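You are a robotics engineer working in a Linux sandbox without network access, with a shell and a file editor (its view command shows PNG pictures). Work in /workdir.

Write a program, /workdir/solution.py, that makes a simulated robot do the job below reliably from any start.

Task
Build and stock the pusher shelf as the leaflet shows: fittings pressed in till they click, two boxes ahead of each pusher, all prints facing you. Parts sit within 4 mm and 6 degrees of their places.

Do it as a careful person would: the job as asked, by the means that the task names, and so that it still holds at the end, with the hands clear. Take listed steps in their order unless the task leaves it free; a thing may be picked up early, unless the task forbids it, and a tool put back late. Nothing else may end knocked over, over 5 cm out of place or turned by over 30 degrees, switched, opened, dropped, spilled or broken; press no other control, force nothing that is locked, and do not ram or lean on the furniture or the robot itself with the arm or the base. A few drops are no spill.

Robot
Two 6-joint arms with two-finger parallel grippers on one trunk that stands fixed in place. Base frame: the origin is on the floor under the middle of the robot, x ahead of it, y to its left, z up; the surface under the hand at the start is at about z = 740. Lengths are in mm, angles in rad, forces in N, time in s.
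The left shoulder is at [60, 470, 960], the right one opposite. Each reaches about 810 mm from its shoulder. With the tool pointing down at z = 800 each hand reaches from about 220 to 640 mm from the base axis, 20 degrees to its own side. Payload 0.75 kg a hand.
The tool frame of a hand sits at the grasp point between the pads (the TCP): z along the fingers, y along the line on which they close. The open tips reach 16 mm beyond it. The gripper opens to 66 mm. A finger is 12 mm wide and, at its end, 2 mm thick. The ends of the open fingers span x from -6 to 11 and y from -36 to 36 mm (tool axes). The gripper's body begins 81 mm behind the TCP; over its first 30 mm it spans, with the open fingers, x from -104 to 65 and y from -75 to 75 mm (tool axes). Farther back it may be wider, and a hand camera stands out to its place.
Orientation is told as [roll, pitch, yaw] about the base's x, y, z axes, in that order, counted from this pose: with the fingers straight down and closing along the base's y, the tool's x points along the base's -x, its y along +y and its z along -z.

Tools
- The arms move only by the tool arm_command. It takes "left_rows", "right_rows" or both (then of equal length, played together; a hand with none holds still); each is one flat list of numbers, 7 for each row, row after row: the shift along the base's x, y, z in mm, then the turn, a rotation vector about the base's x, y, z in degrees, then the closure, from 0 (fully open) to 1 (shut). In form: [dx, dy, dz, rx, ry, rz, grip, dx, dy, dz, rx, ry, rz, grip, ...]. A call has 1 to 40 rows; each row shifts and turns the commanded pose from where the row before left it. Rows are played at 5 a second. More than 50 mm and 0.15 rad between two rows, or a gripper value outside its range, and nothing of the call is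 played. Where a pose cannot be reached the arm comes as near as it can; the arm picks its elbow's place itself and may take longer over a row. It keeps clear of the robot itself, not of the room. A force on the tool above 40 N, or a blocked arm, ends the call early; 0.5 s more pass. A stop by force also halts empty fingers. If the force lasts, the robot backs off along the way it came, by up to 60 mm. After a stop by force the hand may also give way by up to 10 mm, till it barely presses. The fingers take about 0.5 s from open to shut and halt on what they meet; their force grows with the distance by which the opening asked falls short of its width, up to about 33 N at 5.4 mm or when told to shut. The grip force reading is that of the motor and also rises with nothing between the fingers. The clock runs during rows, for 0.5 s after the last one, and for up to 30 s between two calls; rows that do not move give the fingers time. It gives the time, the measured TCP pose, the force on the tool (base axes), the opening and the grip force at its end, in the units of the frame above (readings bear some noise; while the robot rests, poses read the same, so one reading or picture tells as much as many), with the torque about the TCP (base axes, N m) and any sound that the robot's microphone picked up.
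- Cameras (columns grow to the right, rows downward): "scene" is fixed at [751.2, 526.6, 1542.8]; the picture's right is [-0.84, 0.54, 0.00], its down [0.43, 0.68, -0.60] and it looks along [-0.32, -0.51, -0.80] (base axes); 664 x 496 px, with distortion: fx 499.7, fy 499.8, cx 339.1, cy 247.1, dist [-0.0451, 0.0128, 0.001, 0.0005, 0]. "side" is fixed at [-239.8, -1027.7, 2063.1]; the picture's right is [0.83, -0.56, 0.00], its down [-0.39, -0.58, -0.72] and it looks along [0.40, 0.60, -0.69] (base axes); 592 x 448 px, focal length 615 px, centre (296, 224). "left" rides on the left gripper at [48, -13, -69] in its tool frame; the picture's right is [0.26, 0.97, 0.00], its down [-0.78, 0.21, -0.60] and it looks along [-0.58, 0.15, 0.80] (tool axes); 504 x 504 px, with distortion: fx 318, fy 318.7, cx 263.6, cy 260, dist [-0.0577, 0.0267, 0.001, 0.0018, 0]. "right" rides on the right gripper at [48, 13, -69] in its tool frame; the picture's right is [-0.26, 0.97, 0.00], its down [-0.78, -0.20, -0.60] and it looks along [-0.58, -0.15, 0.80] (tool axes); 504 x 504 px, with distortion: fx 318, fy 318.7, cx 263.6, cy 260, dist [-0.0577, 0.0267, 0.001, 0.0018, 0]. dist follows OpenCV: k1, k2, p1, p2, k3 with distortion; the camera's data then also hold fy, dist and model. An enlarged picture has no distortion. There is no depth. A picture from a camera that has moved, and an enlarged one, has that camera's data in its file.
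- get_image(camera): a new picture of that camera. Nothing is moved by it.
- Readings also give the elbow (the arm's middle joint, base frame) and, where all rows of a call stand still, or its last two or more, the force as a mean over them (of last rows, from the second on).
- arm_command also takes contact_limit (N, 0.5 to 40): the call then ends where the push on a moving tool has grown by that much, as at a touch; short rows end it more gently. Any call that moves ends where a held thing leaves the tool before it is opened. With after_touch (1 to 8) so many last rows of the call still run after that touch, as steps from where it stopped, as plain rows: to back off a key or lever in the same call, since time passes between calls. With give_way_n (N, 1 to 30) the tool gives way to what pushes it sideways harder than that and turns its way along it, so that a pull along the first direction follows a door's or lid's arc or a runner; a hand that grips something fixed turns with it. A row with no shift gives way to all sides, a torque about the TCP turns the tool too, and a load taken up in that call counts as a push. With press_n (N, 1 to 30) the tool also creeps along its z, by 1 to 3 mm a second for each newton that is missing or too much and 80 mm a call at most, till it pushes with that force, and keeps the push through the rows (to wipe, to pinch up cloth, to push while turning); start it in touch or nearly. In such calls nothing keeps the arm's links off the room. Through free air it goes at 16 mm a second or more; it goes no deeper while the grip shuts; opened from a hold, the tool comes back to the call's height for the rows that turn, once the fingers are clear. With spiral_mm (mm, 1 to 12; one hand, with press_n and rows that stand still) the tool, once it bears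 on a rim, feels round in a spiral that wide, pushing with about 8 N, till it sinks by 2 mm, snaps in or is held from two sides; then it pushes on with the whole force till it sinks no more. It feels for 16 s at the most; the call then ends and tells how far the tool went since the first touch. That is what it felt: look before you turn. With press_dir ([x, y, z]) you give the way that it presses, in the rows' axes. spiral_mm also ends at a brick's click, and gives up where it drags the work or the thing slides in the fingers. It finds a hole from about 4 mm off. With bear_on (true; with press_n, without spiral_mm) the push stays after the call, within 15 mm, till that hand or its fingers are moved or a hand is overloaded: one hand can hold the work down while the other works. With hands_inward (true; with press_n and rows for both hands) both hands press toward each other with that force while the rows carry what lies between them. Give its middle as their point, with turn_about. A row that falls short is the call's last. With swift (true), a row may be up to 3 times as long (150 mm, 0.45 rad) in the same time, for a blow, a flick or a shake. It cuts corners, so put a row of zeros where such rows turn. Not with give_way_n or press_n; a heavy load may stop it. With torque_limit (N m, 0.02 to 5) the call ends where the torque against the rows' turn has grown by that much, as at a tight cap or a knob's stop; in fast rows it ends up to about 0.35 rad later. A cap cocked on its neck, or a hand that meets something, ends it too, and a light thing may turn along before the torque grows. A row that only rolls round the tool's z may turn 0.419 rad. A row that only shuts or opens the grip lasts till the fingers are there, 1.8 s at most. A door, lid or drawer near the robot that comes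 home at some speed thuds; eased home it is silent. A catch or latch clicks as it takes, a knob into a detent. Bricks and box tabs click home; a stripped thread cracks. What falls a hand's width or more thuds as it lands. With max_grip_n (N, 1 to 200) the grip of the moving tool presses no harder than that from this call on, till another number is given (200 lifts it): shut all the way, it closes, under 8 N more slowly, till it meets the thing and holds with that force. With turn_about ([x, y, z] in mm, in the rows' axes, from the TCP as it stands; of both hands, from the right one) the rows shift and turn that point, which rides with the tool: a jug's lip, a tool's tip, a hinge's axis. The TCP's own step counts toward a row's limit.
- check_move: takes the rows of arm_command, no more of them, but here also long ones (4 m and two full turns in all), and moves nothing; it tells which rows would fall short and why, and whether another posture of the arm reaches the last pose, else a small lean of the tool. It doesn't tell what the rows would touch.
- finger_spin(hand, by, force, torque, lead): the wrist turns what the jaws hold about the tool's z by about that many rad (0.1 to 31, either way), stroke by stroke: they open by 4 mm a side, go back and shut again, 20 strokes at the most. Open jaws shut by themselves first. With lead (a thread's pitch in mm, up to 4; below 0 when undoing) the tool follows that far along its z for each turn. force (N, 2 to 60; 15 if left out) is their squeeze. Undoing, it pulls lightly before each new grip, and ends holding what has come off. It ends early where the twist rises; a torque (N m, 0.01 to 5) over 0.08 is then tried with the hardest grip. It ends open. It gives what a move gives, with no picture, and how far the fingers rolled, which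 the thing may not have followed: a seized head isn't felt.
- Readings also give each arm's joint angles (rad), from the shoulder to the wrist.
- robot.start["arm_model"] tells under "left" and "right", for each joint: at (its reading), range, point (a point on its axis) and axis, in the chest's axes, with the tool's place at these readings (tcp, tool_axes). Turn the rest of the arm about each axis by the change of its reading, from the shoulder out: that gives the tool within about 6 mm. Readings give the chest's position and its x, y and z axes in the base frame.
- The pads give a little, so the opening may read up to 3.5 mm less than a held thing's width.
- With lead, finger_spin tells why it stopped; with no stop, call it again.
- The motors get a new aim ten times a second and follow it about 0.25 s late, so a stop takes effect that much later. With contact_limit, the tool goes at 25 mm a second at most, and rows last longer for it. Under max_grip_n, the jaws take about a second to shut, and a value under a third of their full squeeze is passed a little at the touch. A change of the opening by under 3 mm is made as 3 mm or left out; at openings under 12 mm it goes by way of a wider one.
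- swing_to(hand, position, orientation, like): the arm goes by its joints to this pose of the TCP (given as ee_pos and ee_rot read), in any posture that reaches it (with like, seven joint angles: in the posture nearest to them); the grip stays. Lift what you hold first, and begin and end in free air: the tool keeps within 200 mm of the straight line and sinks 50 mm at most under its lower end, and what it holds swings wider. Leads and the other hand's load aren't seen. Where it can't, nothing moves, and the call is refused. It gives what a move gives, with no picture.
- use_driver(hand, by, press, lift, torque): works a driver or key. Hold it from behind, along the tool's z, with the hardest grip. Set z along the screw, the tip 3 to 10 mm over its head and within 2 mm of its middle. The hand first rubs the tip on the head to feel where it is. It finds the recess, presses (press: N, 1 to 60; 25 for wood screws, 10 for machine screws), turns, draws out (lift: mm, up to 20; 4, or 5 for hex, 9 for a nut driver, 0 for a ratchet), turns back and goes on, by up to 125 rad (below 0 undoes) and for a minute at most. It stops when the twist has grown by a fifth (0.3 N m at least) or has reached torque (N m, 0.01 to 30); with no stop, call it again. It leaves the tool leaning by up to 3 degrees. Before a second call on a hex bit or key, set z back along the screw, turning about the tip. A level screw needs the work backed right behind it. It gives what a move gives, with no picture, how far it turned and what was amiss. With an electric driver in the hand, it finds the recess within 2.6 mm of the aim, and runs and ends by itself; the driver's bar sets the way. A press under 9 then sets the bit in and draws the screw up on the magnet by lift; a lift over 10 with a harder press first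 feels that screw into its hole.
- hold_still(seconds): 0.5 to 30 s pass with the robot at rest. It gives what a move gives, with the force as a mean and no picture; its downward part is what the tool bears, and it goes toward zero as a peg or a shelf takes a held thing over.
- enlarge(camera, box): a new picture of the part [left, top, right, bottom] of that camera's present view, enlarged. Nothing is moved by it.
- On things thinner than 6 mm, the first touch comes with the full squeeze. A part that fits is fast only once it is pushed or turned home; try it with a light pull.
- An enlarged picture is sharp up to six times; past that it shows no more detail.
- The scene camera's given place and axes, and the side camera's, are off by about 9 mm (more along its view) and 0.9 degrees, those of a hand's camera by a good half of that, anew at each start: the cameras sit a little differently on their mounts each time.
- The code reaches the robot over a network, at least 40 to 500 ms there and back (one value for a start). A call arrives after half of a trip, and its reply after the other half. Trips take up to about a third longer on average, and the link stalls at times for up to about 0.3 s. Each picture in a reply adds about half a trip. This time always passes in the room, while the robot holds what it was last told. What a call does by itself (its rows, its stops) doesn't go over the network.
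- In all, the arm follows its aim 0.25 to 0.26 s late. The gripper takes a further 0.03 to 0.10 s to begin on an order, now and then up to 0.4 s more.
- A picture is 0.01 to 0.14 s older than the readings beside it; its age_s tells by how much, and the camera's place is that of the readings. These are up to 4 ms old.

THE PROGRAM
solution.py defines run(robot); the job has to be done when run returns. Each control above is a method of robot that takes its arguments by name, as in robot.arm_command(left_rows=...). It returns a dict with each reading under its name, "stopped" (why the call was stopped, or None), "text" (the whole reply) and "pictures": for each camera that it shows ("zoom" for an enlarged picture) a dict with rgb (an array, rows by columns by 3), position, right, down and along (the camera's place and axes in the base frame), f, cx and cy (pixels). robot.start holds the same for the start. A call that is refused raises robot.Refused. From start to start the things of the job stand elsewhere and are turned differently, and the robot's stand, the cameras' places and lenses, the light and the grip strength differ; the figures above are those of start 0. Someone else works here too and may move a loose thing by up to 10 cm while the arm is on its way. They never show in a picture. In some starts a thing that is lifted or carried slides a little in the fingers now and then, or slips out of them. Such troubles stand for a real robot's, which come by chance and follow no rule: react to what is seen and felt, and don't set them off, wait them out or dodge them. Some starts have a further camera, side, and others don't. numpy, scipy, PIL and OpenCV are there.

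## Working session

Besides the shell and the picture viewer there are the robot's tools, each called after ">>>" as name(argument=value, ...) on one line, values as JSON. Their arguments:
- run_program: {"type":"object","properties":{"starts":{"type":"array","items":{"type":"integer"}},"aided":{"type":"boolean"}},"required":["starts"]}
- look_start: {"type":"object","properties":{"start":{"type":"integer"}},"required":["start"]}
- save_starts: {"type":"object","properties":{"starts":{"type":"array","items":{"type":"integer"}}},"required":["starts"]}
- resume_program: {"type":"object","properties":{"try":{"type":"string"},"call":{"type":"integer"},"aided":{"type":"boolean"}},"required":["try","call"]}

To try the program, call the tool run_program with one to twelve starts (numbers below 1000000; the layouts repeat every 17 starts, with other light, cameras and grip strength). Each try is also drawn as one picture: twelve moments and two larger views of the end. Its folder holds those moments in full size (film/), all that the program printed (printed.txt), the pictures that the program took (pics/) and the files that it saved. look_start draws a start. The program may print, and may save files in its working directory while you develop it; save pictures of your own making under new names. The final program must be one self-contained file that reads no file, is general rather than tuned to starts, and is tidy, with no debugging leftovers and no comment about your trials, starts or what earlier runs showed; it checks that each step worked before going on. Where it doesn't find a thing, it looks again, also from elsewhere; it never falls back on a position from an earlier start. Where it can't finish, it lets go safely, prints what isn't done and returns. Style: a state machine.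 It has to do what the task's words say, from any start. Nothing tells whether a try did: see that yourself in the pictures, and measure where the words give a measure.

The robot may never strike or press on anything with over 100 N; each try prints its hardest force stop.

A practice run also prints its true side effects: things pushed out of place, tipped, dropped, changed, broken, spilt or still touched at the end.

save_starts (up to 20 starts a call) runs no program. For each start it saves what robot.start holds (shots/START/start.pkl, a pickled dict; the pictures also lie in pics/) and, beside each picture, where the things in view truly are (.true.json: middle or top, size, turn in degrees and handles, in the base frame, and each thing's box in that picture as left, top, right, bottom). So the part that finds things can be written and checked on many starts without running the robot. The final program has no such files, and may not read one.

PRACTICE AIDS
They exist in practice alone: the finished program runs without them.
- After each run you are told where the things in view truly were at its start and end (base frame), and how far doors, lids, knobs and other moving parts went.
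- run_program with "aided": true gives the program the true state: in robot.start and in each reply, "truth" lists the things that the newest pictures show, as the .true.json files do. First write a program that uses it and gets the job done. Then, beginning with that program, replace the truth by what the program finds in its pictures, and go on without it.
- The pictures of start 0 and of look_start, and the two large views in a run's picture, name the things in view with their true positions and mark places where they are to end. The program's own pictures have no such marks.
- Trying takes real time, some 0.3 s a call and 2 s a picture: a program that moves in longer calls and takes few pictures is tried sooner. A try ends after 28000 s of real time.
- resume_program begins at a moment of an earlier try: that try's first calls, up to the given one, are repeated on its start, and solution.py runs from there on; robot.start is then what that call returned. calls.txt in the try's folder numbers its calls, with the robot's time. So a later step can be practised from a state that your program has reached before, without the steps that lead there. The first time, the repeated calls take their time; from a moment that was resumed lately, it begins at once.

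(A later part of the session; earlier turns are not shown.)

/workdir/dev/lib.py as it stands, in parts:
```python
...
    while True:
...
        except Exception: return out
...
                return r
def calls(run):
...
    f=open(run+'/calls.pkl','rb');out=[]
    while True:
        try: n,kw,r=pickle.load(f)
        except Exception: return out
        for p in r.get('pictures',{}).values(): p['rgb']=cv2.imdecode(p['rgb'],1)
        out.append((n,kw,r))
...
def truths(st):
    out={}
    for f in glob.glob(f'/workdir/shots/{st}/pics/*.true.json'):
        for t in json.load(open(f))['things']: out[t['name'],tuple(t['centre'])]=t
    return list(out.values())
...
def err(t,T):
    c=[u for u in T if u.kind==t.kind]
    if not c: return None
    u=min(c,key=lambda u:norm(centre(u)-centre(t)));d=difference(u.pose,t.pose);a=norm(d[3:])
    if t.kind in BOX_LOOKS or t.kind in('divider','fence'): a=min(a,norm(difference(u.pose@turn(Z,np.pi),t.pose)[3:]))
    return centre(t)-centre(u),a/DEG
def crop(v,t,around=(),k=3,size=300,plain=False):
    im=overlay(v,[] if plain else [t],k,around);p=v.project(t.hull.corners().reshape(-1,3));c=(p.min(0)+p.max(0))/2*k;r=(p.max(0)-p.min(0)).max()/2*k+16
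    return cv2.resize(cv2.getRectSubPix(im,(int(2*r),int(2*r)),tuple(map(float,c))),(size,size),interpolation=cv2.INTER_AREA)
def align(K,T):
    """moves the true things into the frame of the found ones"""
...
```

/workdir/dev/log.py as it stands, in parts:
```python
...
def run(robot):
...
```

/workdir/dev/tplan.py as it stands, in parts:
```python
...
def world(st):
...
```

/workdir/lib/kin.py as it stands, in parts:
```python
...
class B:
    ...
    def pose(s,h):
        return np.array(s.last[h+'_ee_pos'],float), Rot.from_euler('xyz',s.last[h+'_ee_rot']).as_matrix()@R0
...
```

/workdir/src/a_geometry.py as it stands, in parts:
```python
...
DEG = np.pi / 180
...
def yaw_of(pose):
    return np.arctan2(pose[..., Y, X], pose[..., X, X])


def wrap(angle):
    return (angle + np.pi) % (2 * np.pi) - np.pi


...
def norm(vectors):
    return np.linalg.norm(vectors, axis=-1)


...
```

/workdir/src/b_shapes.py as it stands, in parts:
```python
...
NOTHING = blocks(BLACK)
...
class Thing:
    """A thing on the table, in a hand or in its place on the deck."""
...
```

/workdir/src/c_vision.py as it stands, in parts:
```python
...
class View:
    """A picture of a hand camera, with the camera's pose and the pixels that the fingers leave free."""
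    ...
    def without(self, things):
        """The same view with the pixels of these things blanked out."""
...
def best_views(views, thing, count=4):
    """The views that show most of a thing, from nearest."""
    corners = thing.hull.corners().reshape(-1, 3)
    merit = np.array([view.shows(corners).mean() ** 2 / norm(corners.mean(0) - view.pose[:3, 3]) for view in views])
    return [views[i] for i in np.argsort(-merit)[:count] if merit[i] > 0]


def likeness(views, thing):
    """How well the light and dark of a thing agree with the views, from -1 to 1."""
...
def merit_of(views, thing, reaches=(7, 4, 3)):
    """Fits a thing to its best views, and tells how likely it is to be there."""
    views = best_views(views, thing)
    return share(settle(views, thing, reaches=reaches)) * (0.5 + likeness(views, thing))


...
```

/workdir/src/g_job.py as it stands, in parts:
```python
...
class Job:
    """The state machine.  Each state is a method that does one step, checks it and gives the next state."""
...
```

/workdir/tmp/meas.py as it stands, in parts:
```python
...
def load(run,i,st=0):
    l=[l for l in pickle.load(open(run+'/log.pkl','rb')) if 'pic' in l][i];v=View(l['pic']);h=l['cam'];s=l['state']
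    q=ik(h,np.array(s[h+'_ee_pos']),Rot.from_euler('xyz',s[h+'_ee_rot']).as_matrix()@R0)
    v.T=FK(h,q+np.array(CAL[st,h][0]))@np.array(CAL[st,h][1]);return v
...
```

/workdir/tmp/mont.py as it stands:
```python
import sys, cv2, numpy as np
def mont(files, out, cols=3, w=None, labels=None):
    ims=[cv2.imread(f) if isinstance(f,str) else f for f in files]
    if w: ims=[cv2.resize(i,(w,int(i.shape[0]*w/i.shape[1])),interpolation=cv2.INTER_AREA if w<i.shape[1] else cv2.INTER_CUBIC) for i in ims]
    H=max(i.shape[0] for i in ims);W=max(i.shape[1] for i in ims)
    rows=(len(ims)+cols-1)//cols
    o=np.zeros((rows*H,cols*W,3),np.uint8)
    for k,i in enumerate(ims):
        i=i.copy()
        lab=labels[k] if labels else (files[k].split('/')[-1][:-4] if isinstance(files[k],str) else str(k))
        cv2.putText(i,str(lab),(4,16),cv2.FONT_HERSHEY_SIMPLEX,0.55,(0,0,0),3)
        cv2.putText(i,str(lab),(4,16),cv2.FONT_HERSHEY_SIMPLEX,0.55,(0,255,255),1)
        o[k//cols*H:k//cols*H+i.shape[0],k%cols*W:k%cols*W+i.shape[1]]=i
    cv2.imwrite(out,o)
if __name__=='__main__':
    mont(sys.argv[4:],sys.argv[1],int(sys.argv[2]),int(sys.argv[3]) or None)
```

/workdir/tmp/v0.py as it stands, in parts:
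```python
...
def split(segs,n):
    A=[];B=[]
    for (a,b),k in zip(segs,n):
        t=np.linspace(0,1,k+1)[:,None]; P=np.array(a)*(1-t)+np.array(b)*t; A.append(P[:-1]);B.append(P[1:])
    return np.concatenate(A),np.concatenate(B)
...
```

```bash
            lead = invert(deck.pose) @ arm.tool @ shift(*TIP) @ invert(grip.pose @ shift(*TIP))
            tips = apply(invert(deck.pose) @ arm.tool, TIP)
            if abs(yaw_of(lead)) > 28 * DEG or norm(tips - apply(grip.pose, TIP)) > 20:
                break
            before = arm.tool
            arm.go_straight(pose @ shift(*tips[:2]) @ turn(Z, yaw_of(lead)) @ shift(*-apply(grip.pose, TIP)[:2]) @ grip.pose, 10.0, tries=1)
            moved = arm.tool @ invert(before) @ deck.pose
            deck.pose = on_table(*moved[:2, 3], yaw_of(moved))
            self.world.update_poses()
            view = self.eyes.look(arm)
            if self.eyes.measure([view], self.eyes.landmarks([view], deck, ON_TABLE * [1.5, 1.5, 0, 0, 0, 3]), (40, *FAR)) < 0.3:
                break
        arm.ease()
        arm.let_go(grip.opening - grip.width)
        arm.rise(75)
        deck.moves += 1
        self.eyes.confirm([self.eyes.look(arm)], deck, FAR)
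        return self.choose

    def hand_over(self):
        thing, (giving, taking, *rest) = self.plan.thing, self.plan.legs
        giver, taker = self.arms[giving.side], self.arms[taking.side]

        def goal(distance):
            return thing.pose @ taking.grip.pose @ shift(z=-distance)

        self.move(giver, solve_joints(giver.side, giving.target @ giving.grip.pose))
        taker.open_to(taking.grip.opening)
        self.move(taker, solve_joints(taker.side, goal(65)))
        self.eyes.confirm([self.eyes.look(taker), self.eyes.look(giver)], thing, FAR)
        taker.go_straight(goal(22))
        taker.home_in(goal(22), tolerance=1.5, tries=2)
        taker.go_straight(goal(0), 10.0, tries=1)
        taker.home_in(goal(0), tolerance=1.2, tries=2)
        taker.take(thing, taking.grip)
        giver.let_go(16)
        giver.go_straight(giver.tool @ shift(z=-giving.grip.opening - 25), tries=1)
        self.plan = self.plan._replace(legs=[taking, *rest])
        return self.next_leg()

    def set_down(self):
        thing, (side, _, target) = self.plan.thing, self.plan.legs[0]
        arm = self.arms[side]

        def goal(height):
            return shift(z=height) @ target @ invert(arm.load.pose)

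        self.hover(arm, goal(0), (40, 70, 100))
        self.eyes.confirm([self.eyes.look(arm)], thing, FAR)
        arm.go_straight(goal(12))
        arm.home_in(goal(10), tolerance=1.5, tries=2)
        arm.go_straight(goal(0), 6.0, tries=1)
        arm.home_in(goal(-0.5), tolerance=1.0, tries=1)
        arm.let_go(12)
        thing.pose, thing.moves = on_table(*thing.pose[:2, 3], 0) @ shift(*-target[:2, 3], -TABLE) @ target, thing.moves + 1
        arm.rise(75)
        self.eyes.confirm([self.eyes.look(arm)], thing, FAR)
        return self.choose

    # -- states: building a part in

    def post_helper(self, thing, poses):
        """Puts the helper's camera where it sees the foot of a thing that is about to take these poses."""
        world = self.world
        corners = thing.shape.hull[:1].at(poses[-1]).corners()[0]
        points = corners[corners[:, Z].argsort()[:4]] + [0, 0, 14]
        tools = poses[[0, -1]] @ invert(thing.pose) @ self.builder.tool
        builder = join([arm_blocks(BUILDER, joints, self.builder.width) for joints in solve_joints(BUILDER, tools)])
        self.helper.open_to(FULL_OPENING)
        joints = world.viewpoint(self.helper, points.mean(0), *OUTLOOKS.get(thing.kind, (-60, 35, 300)), points=points, also=builder)
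        if joints is None:
            raise Trouble(f"the place of the {thing.kind} cannot be watched")
        self.move(self.helper, joints)

    def sight(self, thing, reaches=NEAR):
        """Measures a thing against the deck with both cameras; gives its pose in the deck's frame."""
        views = [self.eyes.look(self.builder), self.eyes.look(self.helper, (thing.middle + thing.pose[:3, 3]) / 2)]
        freedoms = self.eyes.landmarks(views, self.world.deck, ON_TABLE / 2)
        if self.eyes.measure(views, freedoms, reaches) < 0.3:
            raise Trouble("the deck is not where it was")
        return invert(self.world.deck.pose) @ thing.pose

    def line_up(self, thing, pose, tolerance):
        """Brings the held thing to a pose over the deck, by sight."""
        arm = self.builder
        for _ in range(4):
            goal = self.world.deck.pose @ pose @ invert(arm.load.pose)
            gap = difference(arm.tool, goal)
            if norm(gap[:3]) > 6 or norm(gap[3:5]) > 0.8 * DEG:
                arm.go_straight(shift(z=2) @ goal, 10.0, tries=1)
            arm.home_in(goal, arm.load.pose[:3, 3], 0.7 * tolerance)
            error = difference(self.sight(thing), pose)
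            if abs(error * [1, 1, 0.5, 40, 40, 70]).max() < tolerance:
                break

    def insert(self):
        thing, step, arm = self.plan.thing, self.plan.step, self.builder
        high, low, home = ways = way_in(step) @ invert(step.seat) @ self.plan.legs[0].target
        self.move(arm, solve_joints(BUILDER, self.world.deck.pose @ high @ invert(arm.load.pose)))
        self.post_helper(thing, self.world.deck.pose @ ways)
        self.sight(thing, FAR)
        if thing.kind in BOX_LOOKS:
            self.line_up(thing, high, 1.5)
            return self.stock
        for attempt in range(6):
            self.line_up(thing, low, 0.6)
            clicks, point = self.link.clicks, arm.load.pose[:3, 3]
            arm.mark_slack()
            arm.go_straight(shift(z=home[Z, 3] - low[Z, 3] + 2 * (thing.kind == "track")) @ arm.tool, 3.0, tries=1)
            if attempt >= 3:
                arm.send([np.zeros(6)], press_n=10, spiral_mm=4, press_dir=[0, 0, -1])
            else:
                arm.press(28 if thing.kind in ("divider", "fence") else 5 if thing.kind == "track" else 10, point)
            arm.ease()
            depth = thing.shape.hull[:1].at(self.sight(thing)).corners()[0, ::2, Z].max() - step.seat[Z, 3]
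            if self.link.clicks > clicks or depth < {"track": 4, "strip": 2.5, "flag": 2.5}.get(thing.kind, 0):
                arm.let_go(7)
                self.world.seats[thing] = self.plan.legs[0].target
                arm.rise(60)
                return self.step_done if self.link.clicks > clicks or thing.kind not in CLICKING else self.press_home
            arm.rise(low[Z, 3] - home[Z, 3] + 3)
        raise Trouble(f"the {step.name} does not go in")

    def stock(self):
        """Pushes the pusher back with the box, and lowers the box behind the fence."""
        thing, arm, world = self.plan.thing, self.builder, self.world
        _, back, down = way_in(self.plan.step)
        ahead = [box for box in world.seats if box.kind == thing.kind]
        arm.go_straight(world.deck.pose @ back @ invert(arm.load.pose), 6.0, tries=1)
        for box in ahead:
            world.seats[box] = shift(y=28) @ self.plan.step.seat
        self.line_up(thing, back, 1.5)
        arm.mark_slack()
        arm.go_straight(world.deck.pose @ down @ invert(arm.load.pose), 6.0, tries=1)
        if (invert(world.deck.pose) @ thing.pose)[Z, 3] > down[Z, 3] + 9:
            raise Trouble(f"the {self.plan.step.name} does not go down")
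        arm.let_go(8)
        world.seats[thing] = self.plan.step.seat
        arm.rise(45)
        return self.press_home if ahead else self.step_done

    def press_home(self):
        """Presses a track till it clicks, or a box till it stands on its track, with the shut fingertips."""
        thing, arm = self.plan.thing, self.builder
        self.world.update_poses()
        point = (0, 0, 10) if thing.kind == "track" else (0, 0, 82)
        grip = self.world.touch(BUILDER, thing, point)
        if grip.merit < UNFIT / 2:
            raise Trouble(f"the {thing.kind} cannot be reached to press it")
        arm.open_to(0)
        self.move(arm, solve_joints(BUILDER, raised(BUILDER, thing.pose @ grip.pose, 60 if thing.kind == "track" else 35)))
        arm.go_straight(shift(z=22) @ thing.pose @ grip.pose, 10.0)
        arm.home_in(shift(z=20) @ thing.pose @ grip.pose, tolerance=1.5, tries=2)
        clicks = self.link.clicks
        arm.mark_slack()
        arm.go_straight(thing.pose @ grip.pose, 5.0, tries=1)
        arm.press(30 if thing.kind == "track" else 6)
        arm.ease()
        arm.rise(60)
        if thing.kind == "track" and self.link.clicks == clicks:
            raise Trouble(f"the {self.plan.step.name} does not click")
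        return self.step_done

    def step_done(self):
        self.world.update_poses()
        self.todo.remove(self.plan.step)
        print(f"The {self.plan.step.name} is in.")
        return self.choose

    def search(self):
        raise Trouble("search")

    def park(self):
        for arm in self.arms.values():
            self.send_home(arm)
        return None


OUTLOOKS = {"fence": (-65, 28, 300), "strip": (-55, 28, 300), "flag": (-50, 28, 330)}


def run(robot):
    Job(robot).run()
E
cat > dev/log.py <<'E'


import pickle as _pickle, time as _time, traceback as _tb, io as _io, base64 as _b64, sys as _sys
np.set_printoptions(suppress=True, precision=1, linewidth=200)
class _P(_pickle.Pickler):
    def persistent_id(s, o):
        if isinstance(o, type) and globals().get(o.__name__) is o and o.__name__ not in ('Counter',): return 'c:' + o.__name__
        if isinstance(o, Link): return 'link'
        if isinstance(o, Shape): return 's:' + [k for k, v in SHAPES.items() if v is o][0]
def _dumps(job):
    f = _io.BytesIO(); _P(f).dump(dict(job.__dict__, clicks=job.link.clicks)); return f.getvalue()
def _loads(job, data):
    class U(_pickle.Unpickler):
        def persistent_load(s, i): return job.link if i == 'link' else globals()[i[2:]] if i[0] == 'c' else SHAPES[i[2:]]
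    job.__dict__.update(U(_io.BytesIO(data)).load()); job.link.clicks = job.__dict__.pop('clicks')
class _Logger:
    def __init__(s, robot, n=0):
        s.r = robot; s.start = robot.start; s.Refused = robot.Refused; s.n = n; s.f = open('calls.pkl', 'wb'); s.t = 0
        s.put(('start', {'n': n}, robot.start))
    def put(s, item):
        name, kw, r = item; r = dict(r)
        if 'pictures' in r:
            r['pictures'] = {k: dict(p, rgb=cv2.imencode('.png', p['rgb'])[1]) for k, p in r['pictures'].items() if name in ('start', 'get_image', 'enlarge')}
        _pickle.dump((name, kw, r), s.f); s.f.flush()
    def __getattr__(s, name):
        def f(**kw):
            r = getattr(s.r, name)(**kw); s.n += 1; s.put((name, kw, r)); s.t = r.get('time', s.t)
            if r.get('heard'): _say('      heard', r['heard'])
            return r
        return f
_LOG = [None, None]
def _say(*a):
    if _LOG[0]: print(*a, file=_LOG[0], flush=True)
def _wrap(cls, name, before=None, after=None):
    inner = getattr(cls, name)
    def f(s, *a, **kw):
        t = _time.process_time(); b = before and before(s, *a, **kw)
        try: r = inner(s, *a, **kw)
        except Trouble as e:
            if cls is Job: _say('  TROUBLE in', name, e)
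            raise
        if after: after(s, r, b, _time.process_time() - t, *a, **kw)
        return r
    f.__name__ = name; setattr(cls, name, f)
def _n(): return getattr(_LOG[1], 'n', 0)
def _state(name):
    def before(job):
        p = job.plan; d = ''
        if name == 'reach': d = '%s %s score %.0f at %s legs %s' % (p.thing.kind, p.step and p.step.name, p.score, p.thing.middle, [(l.side, l.grip.width, round(float(np.arccos(-l.grip.pose[2, 2].clip(-1, 1)) / DEG))) for l in p.legs])
        _say('[%d t=%.0f] %s %s' % (_n(), getattr(_LOG[1], 't', 0), name, d))
        if isinstance(_LOG[1], _Logger):
            with open('states.pkl', 'ab') as f: _pickle.dump((_n(), name, _dumps(job)), f)
    def after(job, r, b, t):
        if name == 'survey':
            for th in job.world.things: _say('    ', th.kind, th.middle, round(yaw_of(th.pose) / DEG), 'UNREAD' * (th in job.unread))
            _say('     offsets', [a.offsets / DEG for a in job.arms.values()], 'cpu %.0f' % t)
    _wrap(Job, name, before, after)
for _s in 'calibrate survey choose reach pick drag slide_deck hand_over set_down insert stock press_home step_done search recover read_box inspect give_up park'.split():
    if hasattr(Job, _s): _state(_s)
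def _m0(e, views, fr, reaches):
    return {t: t.pose for t in fr}
def _m1(e, r, b, t, views, fr, reaches):
    first = next(iter(fr)); held = [a for a in e.arms.values() if a.load]
    d = difference(b[first], first.pose)
    _say('    %d measure %s %.2f n=%d d=%s' % (_n(), first.kind, r, len(fr), d * [1, 1, 1, 57, 57, 57]), 'drift', *[((e.arms[v.side].offsets - e.arms[v.side].usual_offsets) * 1e3).round().astype(int) for v in views],
         *['hand %s' % (difference(np.eye(4), shift(*-TIP) @ a.load.pose @ a.load.grip.pose @ shift(*TIP)) * [1, 1, 1, 57, 57, 57]) for a in held], '%.1fs' % t)
_wrap(Eyes, 'measure', _m0, _m1)
_wrap(Job, 'sight', None, lambda j, r, b, t, th, *a: _say('      sight', difference(j.plan.legs[-1].target, r) * [1, 1, 1, 57, 57, 57]))
_wrap(Arm, 'home_in', lambda s, *a, **k: _n(), lambda s, r, b, t, *a, **k: _say('    %d home_in %d moves left %s' % (_n(), _n() - b, r)))
_wrap(Arm, 'push', None, lambda s, r, b, t, *a, **k: _say('    %d push F %s tip %s' % (_n(), s.reading('contact_force'), apply(s.tool, TIP))))
_wrap(Arm, 'ease', None, lambda s, r, b, t, *a, **k: _say('    %d ease F %s tip %s' % (_n(), s.reading('contact_force'), apply(s.tool, TIP))))
_wrap(Arm, 'take', None, lambda s, r, b, t, *a, **k: _say('    %d take width %.1f tip %s' % (_n(), s.width, apply(s.tool, TIP))))
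_RESUME = None
_STOP = None
def run(robot):
    _LOG[0] = open('log.txt', 'w'); _LOG[1] = _Logger(robot, _RESUME[0] if _RESUME else 0)
    job = Job(_LOG[1]); state = None
    if _STOP: _STOP(job)
    if _RESUME:
        job.link.readings.update(_RESUME[4]); _LOG[1].start = _RESUME[3]; job.link.readings.update(robot.start)
        _loads(job, _RESUME[2]); state = getattr(job, _RESUME[1])
    try: job.run(state)
    except Exception: _say(_tb.format_exc()); print(_tb.format_exc()[-600:])
    _say('END', _n(), _LOG[1].t)
E
cat > build.py <<'E'
#!/usr/bin/env python3
"""build.py final | dev [extra.py] | resume RUN CALL [extra.py]"""
import sys,glob,pickle,base64,zlib
src=''.join(open(f).read() for f in sorted(glob.glob('/workdir/src/*.py')));a=sys.argv[1:]
if a[0]!='final':
    src+=open('/workdir/dev/log.py').read()
    if a[0]=='resume':
        exec(open('/workdir/dev/lib.py').read());run=rundir(a[1]);n=int(a[2]);C=calls(run);n0=C[0][1].get('n',0)
        S=[s for s in states(run) if s[0]==n];S=S[0] if len(a)<4 or a[3].endswith('.py') else [s for s in S if s[1]==a[3]][0]
        rd={}
        for c in C[:n-n0+1]: rd.update({k:v for k,v in c[2].items() if k!='pictures'})
        start=first_start(run);start={'pictures':{k:dict(p,rgb=np.zeros(p['rgb'].shape,np.uint8)) for k,p in start['pictures'].items()}}
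        src+='\nimport zlib as _z\n_RESUME=_pickle.loads(_z.decompress(_b64.b64decode(%r)))\n'%base64.b64encode(zlib.compress(pickle.dumps((*S,start,rd))))
        print('resume',run,S[:2])
    if a[-1].endswith('.py'): src+='\n'+open(a[-1]).read()
open('/workdir/solution.py','w').write(src)
E
chmod +x build.py
python3 - <<'E'
s=open('/workdir/dev/lib.py').read()
s=s.replace("""def calls(run):
    if not os.path.isdir(run): run=sorted(glob.glob(f'/workdir/runs/*{run}'))[-1]
""","""def rundir(run): return run if os.path.isdir(run) else sorted(glob.glob(f'/workdir/runs/*{run}')+glob.glob(f'/workdir/runs/{run}_*'))[-1]
def states(run):
    f=open(rundir(run)+'/states.pkl','rb');out=[]
    while True:
        try: out.append(pickle.load(f))
        except Exception: return out
def start_no(run): return int(rundir(run).split('start')[-1].split('_')[0])
def first_start(run):
    for d in sorted(glob.glob(f'/workdir/runs/*_start{start_no(run)}'))[::-1]:
        if os.path.exists(d+'/calls.pkl'):
            n,kw,r=pickle.load(open(d+'/calls.pkl','rb'))
            if not kw.get('n'):
                for p in r['pictures'].values(): p['rgb']=cv2.imdecode(p['rgb'],1)
                return r
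def calls(run):
    run=rundir(run)
""")
open('/workdir/dev/lib.py','w').write(s)
E
cat > tmp/stop.py <<'E'
def _STOP(job):
    Job.choose = lambda s: None
E
./build.py dev tmp/stop.py; python3 -c "
exec(open('solution.py').read())
class R:
    start={};Refused=Exception
j=Job(R())
for side,sign in SIGN.items():
  for x,y,*a in np.array(DECK_VIEWS+TABLE_VIEWS)*[1,sign,sign,1,1,sign]:
    arm=j.arms[side];j.link.readings[side+'_width']=66
    q=j.world.viewpoint(arm,(x,y,TABLE),*a);T=tool_pose(side,q);C=T@arm.mount;d=np.array([x,y,TABLE])-C[:3,3]
    print(side,a,'tip',apply(T,TIP),'az/el',round(np.arctan2(d[1],d[0])/DEG),round(np.arcsin(-unit(d)[2])/DEG),round(norm(d)),q.round(2))
" | cut -c1-230 | sed 's/np.int64//g;s/np.float64//g' | head -12
```

```text
left [(-10.0), (45.0), (380.0), (25.0)] tip [351.5  36.9 952.2] az/el -10 45 380 [ 1.2  0.5  1.3 -0.5  1.3  0.5]
left [(-85.0), (48.0), (340.0), (-20.0)] tip [533.2 162.3 932. ] az/el -85 48 340 [ 0.4  0.7  0.9  0.4  1.4 -1.1]
left [(-130.0), (58.0), (340.0), (0.0)] tip [551.8 127.4 954.9] az/el -100 58 340 [ 0.5  0.7  0.8  0.2  1.3 -2. ]
left [(-45.0), (70.0), (330.0), (40.0)] tip [458.1  77.7 949.8] az/el -45 60 330 [ 0.9  0.6  1.1 -0.2  1.2 -0.8]
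left [(-25.0), (78.0), (370.0), (0.0)] tip [ 333.4   78.1 1012. ] az/el -25 78 370 [0.9 0.5 0.9 0.1 1.8 0.2]
left [(-35.0), (62.0), (400.0), (0.0)] tip [ 455.4  134.3 1016.7] az/el -35 62 400 [ 0.7  0.5  1.  -0.   1.5 -0.2]
left [(0.0), (80.0), (400.0), (0.0)] tip [ 293.5  330.9 1042.8] az/el 0 80 400 [ 0.5 -0.2  1.8  0.1  1.7  0.2]
left [(0.0), (68.0), (410.0), (0.0)] tip [ 497.6  340.9 1037.9] az/el 0 68 410 [ 0.3  0.3  1.2 -0.   1.6  0. ]
left [(-75.0), (85.0), (400.0), (0.0)] tip [ 478.3  439.9 1044.9] az/el -75 85 400 [ 0.2  0.3  1.2 -0.2  1.7 -1.4]
left [(-80.0), (62.0), (370.0), (0.0)] tip [461.1 342.6 990.2] az/el -80 62 370 [ 0.2  0.2  1.5  0.1  1.4 -1.4]
left [(70.0), (65.0), (360.0), (0.0)] tip [446.1 239.4 986.8] az/el 70 65 360 [ 0.6  0.3  1.3 -0.1  1.5  1.6]
right [(10.0), (45.0), (380.0), (-25.0)] tip [351.5 -36.9 952.2] az/el 10 45 380 [ 1.2  0.5  1.3 -0.5  1.3  0.5]
```

>>> run_program(starts=[0,1,2,3,4,5,6,7,8])

```text
start 0: the program ran to its end; ended at 105 s after 62 calls; force stops 0; side effects: none; picture: runs/040_start0/film.png
truly, at the start (base frame, mm): pusher shelf deck middle [493.0, -25.0, 748.0], turned -90.0 degrees; eye cream box middle [364.0, 176.0, 781.0], turned -174.0 degrees; eye cream box middle [455.0, -206.0, 781.0], turned -36.0 degrees; neck cream box middle [609.0, 360.0, 781.0], turned 85.0 degrees; neck cream box middle [392.0, -316.0, 781.0], turned 159.0 degrees; hand cream box middle [335.0, 313.0, 781.0], turned 103.0 degrees; hand cream box middle [294.0, -343.0, 781.0], turned -167.0 degrees; price strip middle [288.0, -48.0, 764.0], turned -84.0 degrees; lane divider middle [557.0, 194.0, 745.0], turned 132.0 degrees; lane divider middle [629.0, 57.0, 745.0], turned -3.0 degrees; lane divider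 middle [411.0, 274.0, 745.0], turned 162.0 degrees; lane divider middle [533.0, 292.0, 762.0], turned -86.0 degrees; front fence middle [328.0, -44.0, 771.0], turned -84.0 degrees; pusher track middle [585.0, -178.0, 750.0], turned 97.0 degrees; pusher track middle [570.0, -254.0, 750.0], turned -96.0 degrees; pusher track middle [498.0, -364.0, 751.0], turned -155.0 degrees
truly, at the end (base frame, mm): pusher shelf deck middle [493.0, -25.0, 748.0], turned -90.0 degrees; eye cream box middle [364.0, 176.0, 781.0], turned -174.0 degrees; eye cream box middle [455.0, -206.0, 781.0], turned -36.0 degrees; neck cream box middle [609.0, 360.0, 781.0], turned 85.0 degrees; neck cream box middle [392.0, -316.0, 781.0], turned 159.0 degrees; hand cream box middle [335.0, 313.0, 781.0], turned 103.0 degrees; hand cream box middle [294.0, -343.0, 781.0], turned -167.0 degrees; price strip middle [288.0, -48.0, 764.0], turned -84.0 degrees; lane divider middle [557.0, 194.0, 745.0], turned 132.0 degrees; lane divider middle [629.0, 57.0, 745.0], turned -3.0 degrees; lane divider middle [411.0, 274.0, 745.0], turned 162.0 degrees; lane divider middle [533.0, 292.0, 762.0], turned -86.0 degrees; front fence middle [328.0, -44.0, 771.0], turned -84.0 degrees; pusher track middle [585.0, -178.0, 750.0], turned 97.0 degrees; pusher track middle [570.0, -254.0, 750.0], turned -96.0 degrees; pusher track middle [498.0, -364.0, 751.0], turned -155.0 degrees

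start 1: the program ran to its end; ended at 100 s after 62 calls; force stops 0; side effects: none; picture: runs/040_start1/film.png
truly, at the start (base frame, mm): pusher shelf deck middle [503.0, 118.0, 748.0], turned -88.0 degrees; eye cream box middle [415.0, 391.0, 781.0], turned 82.0 degrees; eye cream box middle [410.0, -163.0, 781.0], turned 177.0 degrees; neck cream box middle [308.0, 331.0, 781.0], turned 152.0 degrees; neck cream box middle [291.0, -79.0, 781.0], turned -126.0 degrees; hand cream box middle [626.0, 361.0, 781.0], turned 167.0 degrees; hand cream box middle [398.0, -114.0, 781.0], turned 2.0 degrees; price strip middle [331.0, 148.0, 764.0], turned -92.0 degrees; lane divider middle [597.0, 297.0, 762.0], turned -91.0 degrees; lane divider middle [644.0, 133.0, 745.0], turned 4.0 degrees; lane divider middle [636.0, 480.0, 745.0], turned 80.0 degrees; lane divider middle [318.0, 461.0, 745.0], turned 54.0 degrees; front fence middle [371.0, 146.0, 771.0], turned -92.0 degrees; pusher track middle [534.0, -51.0, 750.0], turned -98.0 degrees; pusher track middle [586.0, -121.0, 750.0], turned 84.0 degrees; pusher track middle [567.0, -235.0, 751.0], turned -126.0 degrees
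truly, at the end (base frame, mm): pusher shelf deck middle [503.0, 118.0, 748.0], turned -88.0 degrees; eye cream box middle [415.0, 391.0, 781.0], turned 82.0 degrees; eye cream box middle [410.0, -163.0, 781.0], turned 177.0 degrees; neck cream box middle [308.0, 331.0, 781.0], turned 152.0 degrees; neck cream box middle [291.0, -79.0, 781.0], turned -126.0 degrees; hand cream box middle [626.0, 361.0, 781.0], turned 167.0 degrees; hand cream box middle [398.0, -114.0, 781.0], turned 2.0 degrees; price strip middle [331.0, 148.0, 764.0], turned -92.0 degrees; lane divider middle [597.0, 297.0, 762.0], turned -91.0 degrees; lane divider middle [644.0, 133.0, 745.0], turned 4.0 degrees; lane divider middle [636.0, 480.0, 745.0], turned 80.0 degrees; lane divider middle [318.0, 461.0, 745.0], turned 54.0 degrees; front fence middle [371.0, 146.0, 771.0], turned -92.0 degrees; pusher track middle [534.0, -51.0, 750.0], turned -98.0 degrees; pusher track middle [586.0, -121.0, 750.0], turned 84.0 degrees; pusher track middle [567.0, -235.0, 751.0], turned -126.0 degrees

start 2: the program ran to its end; ended at 106 s after 62 calls; force stops 0; side effects: none; picture: runs/040_start2/film.png
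truly, at the start (base frame, mm): pusher shelf deck middle [564.0, -88.0, 748.0], turned -179.0 degrees; eye cream box middle [689.0, 229.0, 781.0], turned 90.0 degrees; eye cream box middle [490.0, -354.0, 781.0], turned 37.0 degrees; neck cream box middle [329.0, 235.0, 781.0], turned -15.0 degrees; neck cream box middle [366.0, -291.0, 781.0], turned -84.0 degrees; hand cream box middle [431.0, 305.0, 781.0], turned 48.0 degrees; hand cream box middle [304.0, -256.0, 781.0], turned 12.0 degrees; price strip middle [347.0, -53.0, 764.0], turned -96.0 degrees; lane divider middle [598.0, 121.0, 762.0], turned -97.0 degrees; lane divider middle [345.0, 141.0, 745.0], turned 87.0 degrees; lane divider middle [628.0, 76.0, 762.0], turned -92.0 degrees; lane divider middle [473.0, 214.0, 762.0], turned -88.0 degrees; front fence middle [387.0, -57.0, 771.0], turned -96.0 degrees; pusher track middle [375.0, -406.0, 750.0], turned -64.0 degrees; pusher track middle [518.0, -258.0, 750.0], turned 124.0 degrees; pusher track middle [652.0, -305.0, 750.0], turned 18.0 degrees
truly, at the end (base frame, mm): pusher shelf deck middle [564.0, -88.0, 748.0], turned -179.0 degrees; eye cream box middle [689.0, 229.0, 781.0], turned 90.0 degrees; eye cream box middle [490.0, -354.0, 781.0], turned 37.0 degrees; neck cream box middle [329.0, 235.0, 781.0], turned -15.0 degrees; neck cream box middle [366.0, -291.0, 781.0], turned -84.0 degrees; hand cream box middle [431.0, 305.0, 781.0], turned 48.0 degrees; hand cream box middle [304.0, -256.0, 781.0], turned 12.0 degrees; price strip middle [347.0, -53.0, 764.0], turned -96.0 degrees; lane divider middle [598.0, 121.0, 762.0], turned -97.0 degrees; lane divider middle [345.0, 141.0, 745.0], turned 87.0 degrees; lane divider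 middle [628.0, 76.0, 762.0], turned -92.0 degrees; lane divider middle [473.0, 214.0, 762.0], turned -88.0 degrees; front fence middle [387.0, -57.0, 771.0], turned -96.0 degrees; pusher track middle [375.0, -406.0, 750.0], turned -64.0 degrees; pusher track middle [518.0, -258.0, 750.0], turned 124.0 degrees; pusher track middle [652.0, -305.0, 750.0], turned 18.0 degrees

start 3: the program ran to its end; ended at 93 s after 62 calls; force stops 0; side effects: none; picture: runs/040_start3/film.png
truly, at the start (base frame, mm): pusher shelf deck middle [551.0, 65.0, 748.0], turned -159.0 degrees; eye cream box middle [345.0, 322.0, 781.0], turned 14.0 degrees; eye cream box middle [269.0, -154.0, 781.0], turned 86.0 degrees; neck cream box middle [277.0, 317.0, 781.0], turned -56.0 degrees; neck cream box middle [318.0, -169.0, 781.0], turned 103.0 degrees; hand cream box middle [282.0, 235.0, 781.0], turned 168.0 degrees; hand cream box middle [270.0, -21.0, 781.0], turned -78.0 degrees; price strip middle [321.0, 55.0, 764.0], turned -90.0 degrees; lane divider middle [570.0, 233.0, 745.0], turned -87.0 degrees; lane divider middle [580.0, 380.0, 745.0], turned 103.0 degrees; lane divider middle [531.0, 287.0, 762.0], turned -90.0 degrees; lane divider middle [455.0, 318.0, 747.0], turned -96.0 degrees; front fence middle [361.0, 55.0, 771.0], turned -90.0 degrees; pusher track middle [497.0, -149.0, 750.0], turned 89.0 degrees; pusher track middle [593.0, -333.0, 751.0], turned 177.0 degrees; pusher track middle [457.0, -327.0, 750.0], turned 97.0 degrees
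truly, at the end (base frame, mm): pusher shelf deck middle [551.0, 65.0, 748.0], turned -159.0 degrees; eye cream box middle [345.0, 322.0, 781.0], turned 14.0 degrees; eye cream box middle [269.0, -154.0, 781.0], turned 86.0 degrees; neck cream box middle [277.0, 317.0, 781.0], turned -56.0 degrees; neck cream box middle [318.0, -169.0, 781.0], turned 103.0 degrees; hand cream box middle [282.0, 235.0, 781.0], turned 168.0 degrees; hand cream box middle [270.0, -21.0, 781.0], turned -78.0 degrees; price strip middle [321.0, 55.0, 764.0], turned -90.0 degrees; lane divider middle [570.0, 233.0, 745.0], turned -87.0 degrees; lane divider middle [580.0, 380.0, 745.0], turned 103.0 degrees; lane divider middle [531.0, 287.0, 762.0], turned -90.0 degrees; lane divider middle [455.0, 318.0, 747.0], turned -96.0 degrees; front fence middle [361.0, 55.0, 771.0], turned -90.0 degrees; pusher track middle [497.0, -149.0, 750.0], turned 89.0 degrees; pusher track middle [593.0, -333.0, 751.0], turned 177.0 degrees; pusher track middle [457.0, -327.0, 750.0], turned 97.0 degrees

start 4: the program ran to its end; ended at 101 s after 62 calls; force stops 0; side effects: none; picture: runs/040_start4/film.png
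truly, at the start (base frame, mm): pusher shelf deck middle [564.0, -68.0, 748.0], turned -93.0 degrees; eye cream box middle [314.0, 235.0, 781.0], turned 94.0 degrees; eye cream box middle [295.0, -350.0, 781.0], turned 99.0 degrees; neck cream box middle [438.0, 301.0, 781.0], turned -83.0 degrees; neck cream box middle [367.0, -356.0, 781.0], turned 80.0 degrees; hand cream box middle [518.0, 307.0, 781.0], turned 13.0 degrees; hand cream box middle [328.0, -230.0, 781.0], turned 49.0 degrees; price strip middle [364.0, -16.0, 764.0], turned -83.0 degrees; lane divider middle [408.0, 187.0, 745.0], turned 6.0 degrees; lane divider middle [561.0, 117.0, 762.0], turned -77.0 degrees; lane divider middle [636.0, 254.0, 745.0], turned -2.0 degrees; lane divider middle [525.0, 216.0, 762.0], turned -95.0 degrees; front fence middle [404.0, -11.0, 771.0], turned -83.0 degrees; pusher track middle [495.0, -227.0, 750.0], turned -91.0 degrees; pusher track middle [633.0, -321.0, 750.0], turned 135.0 degrees; pusher track middle [465.0, -427.0, 751.0], turned 160.0 degrees
truly, at the end (base frame, mm): pusher shelf deck middle [564.0, -68.0, 748.0], turned -93.0 degrees; eye cream box middle [314.0, 235.0, 781.0], turned 94.0 degrees; eye cream box middle [295.0, -350.0, 781.0], turned 99.0 degrees; neck cream box middle [438.0, 301.0, 781.0], turned -83.0 degrees; neck cream box middle [367.0, -356.0, 781.0], turned 80.0 degrees; hand cream box middle [518.0, 307.0, 781.0], turned 13.0 degrees; hand cream box middle [328.0, -230.0, 781.0], turned 49.0 degrees; price strip middle [364.0, -16.0, 764.0], turned -83.0 degrees; lane divider middle [408.0, 187.0, 745.0], turned 6.0 degrees; lane divider middle [561.0, 117.0, 762.0], turned -77.0 degrees; lane divider middle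 [636.0, 254.0, 745.0], turned -2.0 degrees; lane divider middle [525.0, 216.0, 762.0], turned -95.0 degrees; front fence middle [404.0, -11.0, 771.0], turned -83.0 degrees; pusher track middle [495.0, -227.0, 750.0], turned -91.0 degrees; pusher track middle [633.0, -321.0, 750.0], turned 135.0 degrees; pusher track middle [465.0, -427.0, 751.0], turned 160.0 degrees

start 5: the program ran to its end; ended at 107 s after 62 calls; force stops 0; side effects: none; picture: runs/040_start5/film.png
truly, at the start (base frame, mm): pusher shelf deck middle [584.0, 56.0, 748.0], turned -88.0 degrees; eye cream box middle [406.0, 319.0, 781.0], turned -19.0 degrees; eye cream box middle [438.0, -94.0, 781.0], turned -5.0 degrees; neck cream box middle [772.0, 390.0, 781.0], turned -71.0 degrees; neck cream box middle [414.0, -194.0, 781.0], turned 5.0 degrees; hand cream box middle [317.0, 232.0, 781.0], turned -101.0 degrees; hand cream box middle [401.0, -279.0, 781.0], turned -153.0 degrees; price strip middle [394.0, 131.0, 764.0], turned -96.0 degrees; lane divider middle [630.0, 243.0, 745.0], turned -99.0 degrees; lane divider middle [571.0, 367.0, 745.0], turned 18.0 degrees; lane divider middle [439.0, 440.0, 745.0], turned -68.0 degrees; lane divider middle [324.0, 392.0, 745.0], turned -175.0 degrees; front fence middle [434.0, 127.0, 771.0], turned -96.0 degrees; pusher track middle [598.0, -103.0, 750.0], turned -95.0 degrees; pusher track middle [552.0, -171.0, 750.0], turned -87.0 degrees; pusher track middle [571.0, -254.0, 750.0], turned 61.0 degrees
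truly, at the end (base frame, mm): pusher shelf deck middle [584.0, 56.0, 748.0], turned -88.0 degrees; eye cream box middle [406.0, 319.0, 781.0], turned -19.0 degrees; eye cream box middle [438.0, -94.0, 781.0], turned -5.0 degrees; neck cream box middle [772.0, 390.0, 781.0], turned -71.0 degrees; neck cream box middle [414.0, -194.0, 781.0], turned 5.0 degrees; hand cream box middle [317.0, 232.0, 781.0], turned -101.0 degrees; hand cream box middle [401.0, -279.0, 781.0], turned -153.0 degrees; price strip middle [394.0, 131.0, 764.0], turned -96.0 degrees; lane divider middle [630.0, 243.0, 745.0], turned -99.0 degrees; lane divider middle [571.0, 367.0, 745.0], turned 18.0 degrees; lane divider middle [439.0, 440.0, 745.0], turned -68.0 degrees; lane divider middle [324.0, 392.0, 745.0], turned -175.0 degrees; front fence middle [434.0, 127.0, 771.0], turned -96.0 degrees; pusher track middle [598.0, -103.0, 750.0], turned -95.0 degrees; pusher track middle [552.0, -171.0, 750.0], turned -87.0 degrees; pusher track middle [571.0, -254.0, 750.0], turned 61.0 degrees

start 6: the program ran to its end; ended at 91 s after 62 calls; force stops 0; side effects: none; picture: runs/040_start6/film.png
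truly, at the start (base frame, mm): pusher shelf deck middle [560.0, 14.0, 748.0], turned -88.0 degrees; eye cream box middle [300.0, 296.0, 781.0], turned -141.0 degrees; eye cream box middle [420.0, -205.0, 781.0], turned -93.0 degrees; neck cream box middle [411.0, 285.0, 781.0], turned -31.0 degrees; neck cream box middle [377.0, -276.0, 781.0], turned 145.0 degrees; hand cream box middle [554.0, 402.0, 781.0], turned -21.0 degrees; hand cream box middle [323.0, -190.0, 781.0], turned 148.0 degrees; price strip middle [295.0, 102.0, 764.0], turned -81.0 degrees; lane divider middle [625.0, 241.0, 745.0], turned 1.0 degrees; lane divider middle [463.0, 217.0, 762.0], turned -86.0 degrees; lane divider middle [423.0, 59.0, 745.0], turned 176.0 degrees; lane divider middle [425.0, 353.0, 762.0], turned -89.0 degrees; front fence middle [334.0, 108.0, 771.0], turned -81.0 degrees; pusher track middle [584.0, -155.0, 750.0], turned -86.0 degrees; pusher track middle [548.0, -224.0, 750.0], turned -86.0 degrees; pusher track middle [491.0, -323.0, 751.0], turned 42.0 degrees
truly, at the end (base frame, mm): pusher shelf deck middle [560.0, 14.0, 748.0], turned -88.0 degrees; eye cream box middle [300.0, 296.0, 781.0], turned -141.0 degrees; eye cream box middle [420.0, -205.0, 781.0], turned -93.0 degrees; neck cream box middle [411.0, 285.0, 781.0], turned -31.0 degrees; neck cream box middle [377.0, -276.0, 781.0], turned 145.0 degrees; hand cream box middle [554.0, 402.0, 781.0], turned -21.0 degrees; hand cream box middle [323.0, -190.0, 781.0], turned 148.0 degrees; price strip middle [295.0, 102.0, 764.0], turned -81.0 degrees; lane divider middle [625.0, 241.0, 745.0], turned 1.0 degrees; lane divider middle [463.0, 217.0, 762.0], turned -86.0 degrees; lane divider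 middle [423.0, 59.0, 745.0], turned 176.0 degrees; lane divider middle [425.0, 353.0, 762.0], turned -89.0 degrees; front fence middle [334.0, 108.0, 771.0], turned -81.0 degrees; pusher track middle [584.0, -155.0, 750.0], turned -86.0 degrees; pusher track middle [548.0, -224.0, 750.0], turned -86.0 degrees; pusher track middle [491.0, -323.0, 751.0], turned 42.0 degrees

start 7: the program ran to its end; ended at 89 s after 62 calls; force stops 0; side effects: none; picture: runs/040_start7/film.png
truly, at the start (base frame, mm): pusher shelf deck middle [478.0, 80.0, 748.0], turned 4.0 degrees; eye cream box middle [410.0, 450.0, 781.0], turned -64.0 degrees; eye cream box middle [276.0, -151.0, 781.0], turned 98.0 degrees; neck cream box middle [280.0, 468.0, 781.0], turned 57.0 degrees; neck cream box middle [361.0, -172.0, 781.0], turned 148.0 degrees; hand cream box middle [314.0, 269.0, 781.0], turned -69.0 degrees; hand cream box middle [322.0, -290.0, 781.0], turned 179.0 degrees; price strip middle [267.0, 105.0, 764.0], turned -90.0 degrees; lane divider middle [599.0, 441.0, 745.0], turned 89.0 degrees; lane divider middle [418.0, 300.0, 745.0], turned -154.0 degrees; lane divider middle [274.0, 352.0, 745.0], turned -84.0 degrees; lane divider middle [565.0, 328.0, 745.0], turned -153.0 degrees; front fence middle [307.0, 105.0, 771.0], turned -90.0 degrees; pusher track middle [421.0, -85.0, 750.0], turned -70.0 degrees; pusher track middle [474.0, -162.0, 750.0], turned -90.0 degrees; pusher track middle [527.0, -215.0, 750.0], turned -88.0 degrees
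truly, at the end (base frame, mm): pusher shelf deck middle [478.0, 80.0, 748.0], turned 4.0 degrees; eye cream box middle [410.0, 450.0, 781.0], turned -64.0 degrees; eye cream box middle [276.0, -151.0, 781.0], turned 98.0 degrees; neck cream box middle [280.0, 468.0, 781.0], turned 57.0 degrees; neck cream box middle [361.0, -172.0, 781.0], turned 148.0 degrees; hand cream box middle [314.0, 269.0, 781.0], turned -69.0 degrees; hand cream box middle [322.0, -290.0, 781.0], turned 179.0 degrees; price strip middle [267.0, 105.0, 764.0], turned -90.0 degrees; lane divider middle [599.0, 441.0, 745.0], turned 89.0 degrees; lane divider middle [418.0, 300.0, 745.0], turned -154.0 degrees; lane divider middle [274.0, 352.0, 745.0], turned -84.0 degrees; lane divider middle [565.0, 328.0, 745.0], turned -153.0 degrees; front fence middle [307.0, 105.0, 771.0], turned -90.0 degrees; pusher track middle [421.0, -85.0, 750.0], turned -70.0 degrees; pusher track middle [474.0, -162.0, 750.0], turned -90.0 degrees; pusher track middle [527.0, -215.0, 750.0], turned -88.0 degrees

start 8: the program ran to its end; ended at 109 s after 62 calls; force stops 0; side effects: none; picture: runs/040_start8/film.png
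truly, at the start (base frame, mm): pusher shelf deck middle [586.0, 67.0, 748.0], turned -3.0 degrees; eye cream box middle [377.0, 329.0, 781.0], turned 76.0 degrees; eye cream box middle [371.0, -177.0, 781.0], turned -115.0 degrees; neck cream box middle [319.0, 56.0, 781.0], turned -77.0 degrees; neck cream box middle [442.0, -197.0, 781.0], turned -106.0 degrees; hand cream box middle [376.0, 251.0, 781.0], turned -39.0 degrees; hand cream box middle [461.0, -287.0, 781.0], turned 60.0 degrees; price strip middle [370.0, 93.0, 764.0], turned -89.0 degrees; lane divider middle [513.0, 262.0, 745.0], turned 28.0 degrees; lane divider middle [684.0, 275.0, 745.0], turned 87.0 degrees; lane divider middle [495.0, 446.0, 745.0], turned -88.0 degrees; lane divider middle [670.0, 377.0, 762.0], turned -73.0 degrees; front fence middle [410.0, 94.0, 771.0], turned -89.0 degrees; pusher track middle [567.0, -102.0, 750.0], turned 86.0 degrees; pusher track middle [573.0, -166.0, 750.0], turned -84.0 degrees; pusher track middle [562.0, -281.0, 751.0], turned -25.0 degrees
truly, at the end (base frame, mm): pusher shelf deck middle [586.0, 67.0, 748.0], turned -3.0 degrees; eye cream box middle [377.0, 329.0, 781.0], turned 76.0 degrees; eye cream box middle [371.0, -177.0, 781.0], turned -115.0 degrees; neck cream box middle [319.0, 56.0, 781.0], turned -77.0 degrees; neck cream box middle [442.0, -197.0, 781.0], turned -106.0 degrees; hand cream box middle [376.0, 251.0, 781.0], turned -39.0 degrees; hand cream box middle [461.0, -287.0, 781.0], turned 60.0 degrees; price strip middle [370.0, 93.0, 764.0], turned -89.0 degrees; lane divider middle [513.0, 262.0, 745.0], turned 28.0 degrees; lane divider middle [684.0, 275.0, 745.0], turned 87.0 degrees; lane divider middle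 [495.0, 446.0, 745.0], turned -88.0 degrees; lane divider middle [670.0, 377.0, 762.0], turned -73.0 degrees; front fence middle [410.0, 94.0, 771.0], turned -89.0 degrees; pusher track middle [567.0, -102.0, 750.0], turned 86.0 degrees; pusher track middle [573.0, -166.0, 750.0], turned -84.0 degrees; pusher track middle [562.0, -281.0, 751.0], turned -25.0 degrees
```

```bash
cd /workdir; cat >> dev/lib.py <<'E'
exec(open('/workdir/dev/log.py').read().replace('def run(robot)','def dev_run(robot)'))
class Replayer:
    """plays the logged replies back, from a call number on"""
    Refused=ZeroDivisionError
    def __init__(s,run,n=None):
        s.C=calls(run);s.n0=s.C[0][1].get('n',0);s.n=s.n0 if n is None else n;s.start=first_start(run);s.t=0
    def readings(s):
        rd={}
        for c in s.C[:s.n-s.n0+1]: rd.update(c[2])
        return rd
    def __getattr__(s,name):
        def f(**kw):
            s.n+=1
            if s.n-s.n0>=len(s.C): raise StopIteration
            c=s.C[s.n-s.n0]
            if c[0]!=name: raise StopIteration(f'diverged at {s.n}: {name} vs {c[0]}')
            return c[2]
        return f
def job_at(run,n,name=None):
    """job as it was at the start of the last state begun at or before call n; returns job, state"""
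    S=[s for s in states(run) if s[0]<=n and (name is None or s[1]==name)][-1];R=Replayer(run,S[0]);job=Job(R);job.link.readings.update(R.readings());_loads(job,S[2]);_LOG[1]=R
    return job,getattr(job,S[1])
E
cat > dev/chk.py <<'E'
exec(open('/workdir/dev/lib.py').read())
for d in sorted(glob.glob(f'/workdir/runs/{sys.argv[1]}_start*'),key=start_no):
    L=open(d+'/log.txt').read();st=start_no(d);T=list(map(true_thing,truths(st%17)));K=[]
    import re
    for l in L.split('\n'):
        m=re.match(r'\s+(\w+) \[(.*?)\] (-?\d+) ?(UNREAD)?$',l)
        if m: K.append((m[1],np.array(m[2].split(),float),int(m[3]),m[4]))
    o=[];E=[]
    for t in T:
        c=[k for k in K if k[0]==t.kind]
        k=min(c,key=lambda k:norm(k[1]-t.middle)) if c else None
        if k is None or norm(k[1]-t.middle)>20: o.append('MISS '+t.kind+str(t.middle));continue
        K=[x for x in K if x is not k];E.append(k[1]-t.middle);a=abs(wrap(k[2]*DEG-yaw_of(t.pose)))/DEG
        if t.kind=='divider' and t.pose[2,2]>.9: a=min(a,180-a)
        if a>5 or k[3]: o.append('%s yaw%d %s'%(t.kind,a,k[3] or ''))
    print(st,'sd',np.std(E,0) if E else None,o,'extra',[(k[0],k[1]) for k in K if k[0] not in('stand','flag')],re.findall(r'cpu \d+|TROUBLE.*|Error.*',L))
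E
python3 dev/chk.py 040; tail -4 runs/040_start0/log.txt
```

```text
0 sd [1.4 1.2 0.3] [] extra [('leaflet', array([ 799.6, -125.2,  868.8]))] ['cpu 38']
1 sd [1.  4.2 0.3] ['teal yaw3 UNREAD', 'purple yaw0 UNREAD', 'divider yaw180 '] extra [('leaflet', array([786.6, 142. , 868.8]))] ['cpu 36']
2 sd [0.8 1.2 0.2] [] extra [('leaflet', array([808.5, -96.8, 868.8]))] ['cpu 37']
3 sd [3.9 2.2 0.7] ['teal yaw0 UNREAD', 'purple yaw178 UNREAD', 'MISS divider[581.9 371.8 746.2]'] extra [('divider', array([601.8, 362.4, 745.7])), ('leaflet', array([809.4,   5.3, 868.8]))] ['cpu 38']
4 sd [1.3 1.5 0.2] ['purple yaw0 UNREAD', 'purple yaw0 UNREAD'] extra [('leaflet', array([802.8, -10.9, 868.8]))] ['cpu 38']
5 sd [1.3 1.7 0.3] [] extra [('leaflet', array([845.4,  68.8, 868.8]))] ['cpu 36']
6 sd [4.5 2.  0.2] [] extra [('leaflet', array([771.3, 141.6, 868.8]))] ['cpu 37']
7 sd [1.1 1.3 0.3] [] extra [('leaflet', array([748.9,  70.8, 868.8]))] ['cpu 38']
8 sd [0.6 1.2 0.3] ['teal yaw0 UNREAD'] extra [('leaflet', array([825. , -39.2, 868.8]))] ['cpu 36']
     track [ 605.2 -179.2  755.8] 96 
     leaflet [ 799.6 -125.2  868.8] -97 
     offsets [array([ 0.2, -0.1, -0.5, -0.7, -0.4,  0. ]), array([-0.7, -0.1, -0.2,  0.9, -0. , -3. ])] cpu 38
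END 62 104.5
```

```bash
cd /workdir; cat > dev/t8.py <<'E'
exec(open('/workdir/dev/lib.py').read())
import multiprocessing as mp
def f(st):
    job,state=job_at(f'040_start{st}',1000,'survey');V=[]
    o=Job.tour_both
    def tb(s,v): V.extend(o(s,v));return V
    Job.tour_both=tb;state();Job.tour_both=o
    pickle.dump(([(v.__dict__|{'image':v.image.astype(np.uint8),'others':None}) for v in V],[(t.kind,t.pose) for t in job.world.things]),open(f'/workdir/tmp/sv{st}.pkl','wb'))
mp.Pool(2).map(f,range(9),1)
E
cat >> dev/lib.py <<'E'
def load_sv(st):
    V,K=pickle.load(open(f'/workdir/tmp/sv{st}.pkl','rb'));L=[]
    for d in V:
        v=View.__new__(View);v.__dict__.update(d);v.image=v.image.astype(np.float32);v.others=NOTHING;L.append(v)
    return L,[Thing(*k) for k in K]
E
export OMP_NUM_THREADS=1 OPENBLAS_NUM_THREADS=1; time python3 dev/t8.py
cat > dev/t9.py <<'E'
exec(open('/workdir/dev/lib.py').read())
ims=[];lab=[]
for st in (1,3,6):
    V,K=load_sv(st);T=list(map(true_thing,truths(st)));align(K,T)
    for t in K:
        e=err(t,T)
        if e and (norm(e[0])>6 or e[1]>6):
            u=min(T,key=lambda u:norm(u.middle-t.middle));W=[v.without([k for k in K if k.kind not in('divider','track','leaflet')]) for v in V]
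            print(st,t.kind,e,[(round(merit_of(W,x),2),round(likeness(best_views(W,x),x),2)) for x in (t,u)])
            for v in best_views(V,u)[:3]: ims+=[crop(v,t,size=280),crop(v,u,size=280,plain=True)];lab+=[str(st),'']
mont(ims,'/workdir/tmp/a.png',6,labels=lab)
E
python3 dev/t9.py
```

```text
1 divider (array([ -2.1, -15.8,  -0.6]), np.float64(163.20001321025086)) [(np.float64(0.79), np.float64(0.87)), (np.float64(0.85), np.float64(0.72))]
3 teal (array([-0.3, -1.4,  0. ]), np.float64(180.00000000000003)) [(np.float64(0.0), np.float64(0.0)), (np.float64(0.0), np.float64(-0.2))]
real	2m46.021s
user	4m56.276s
sys	0m2.023s
```

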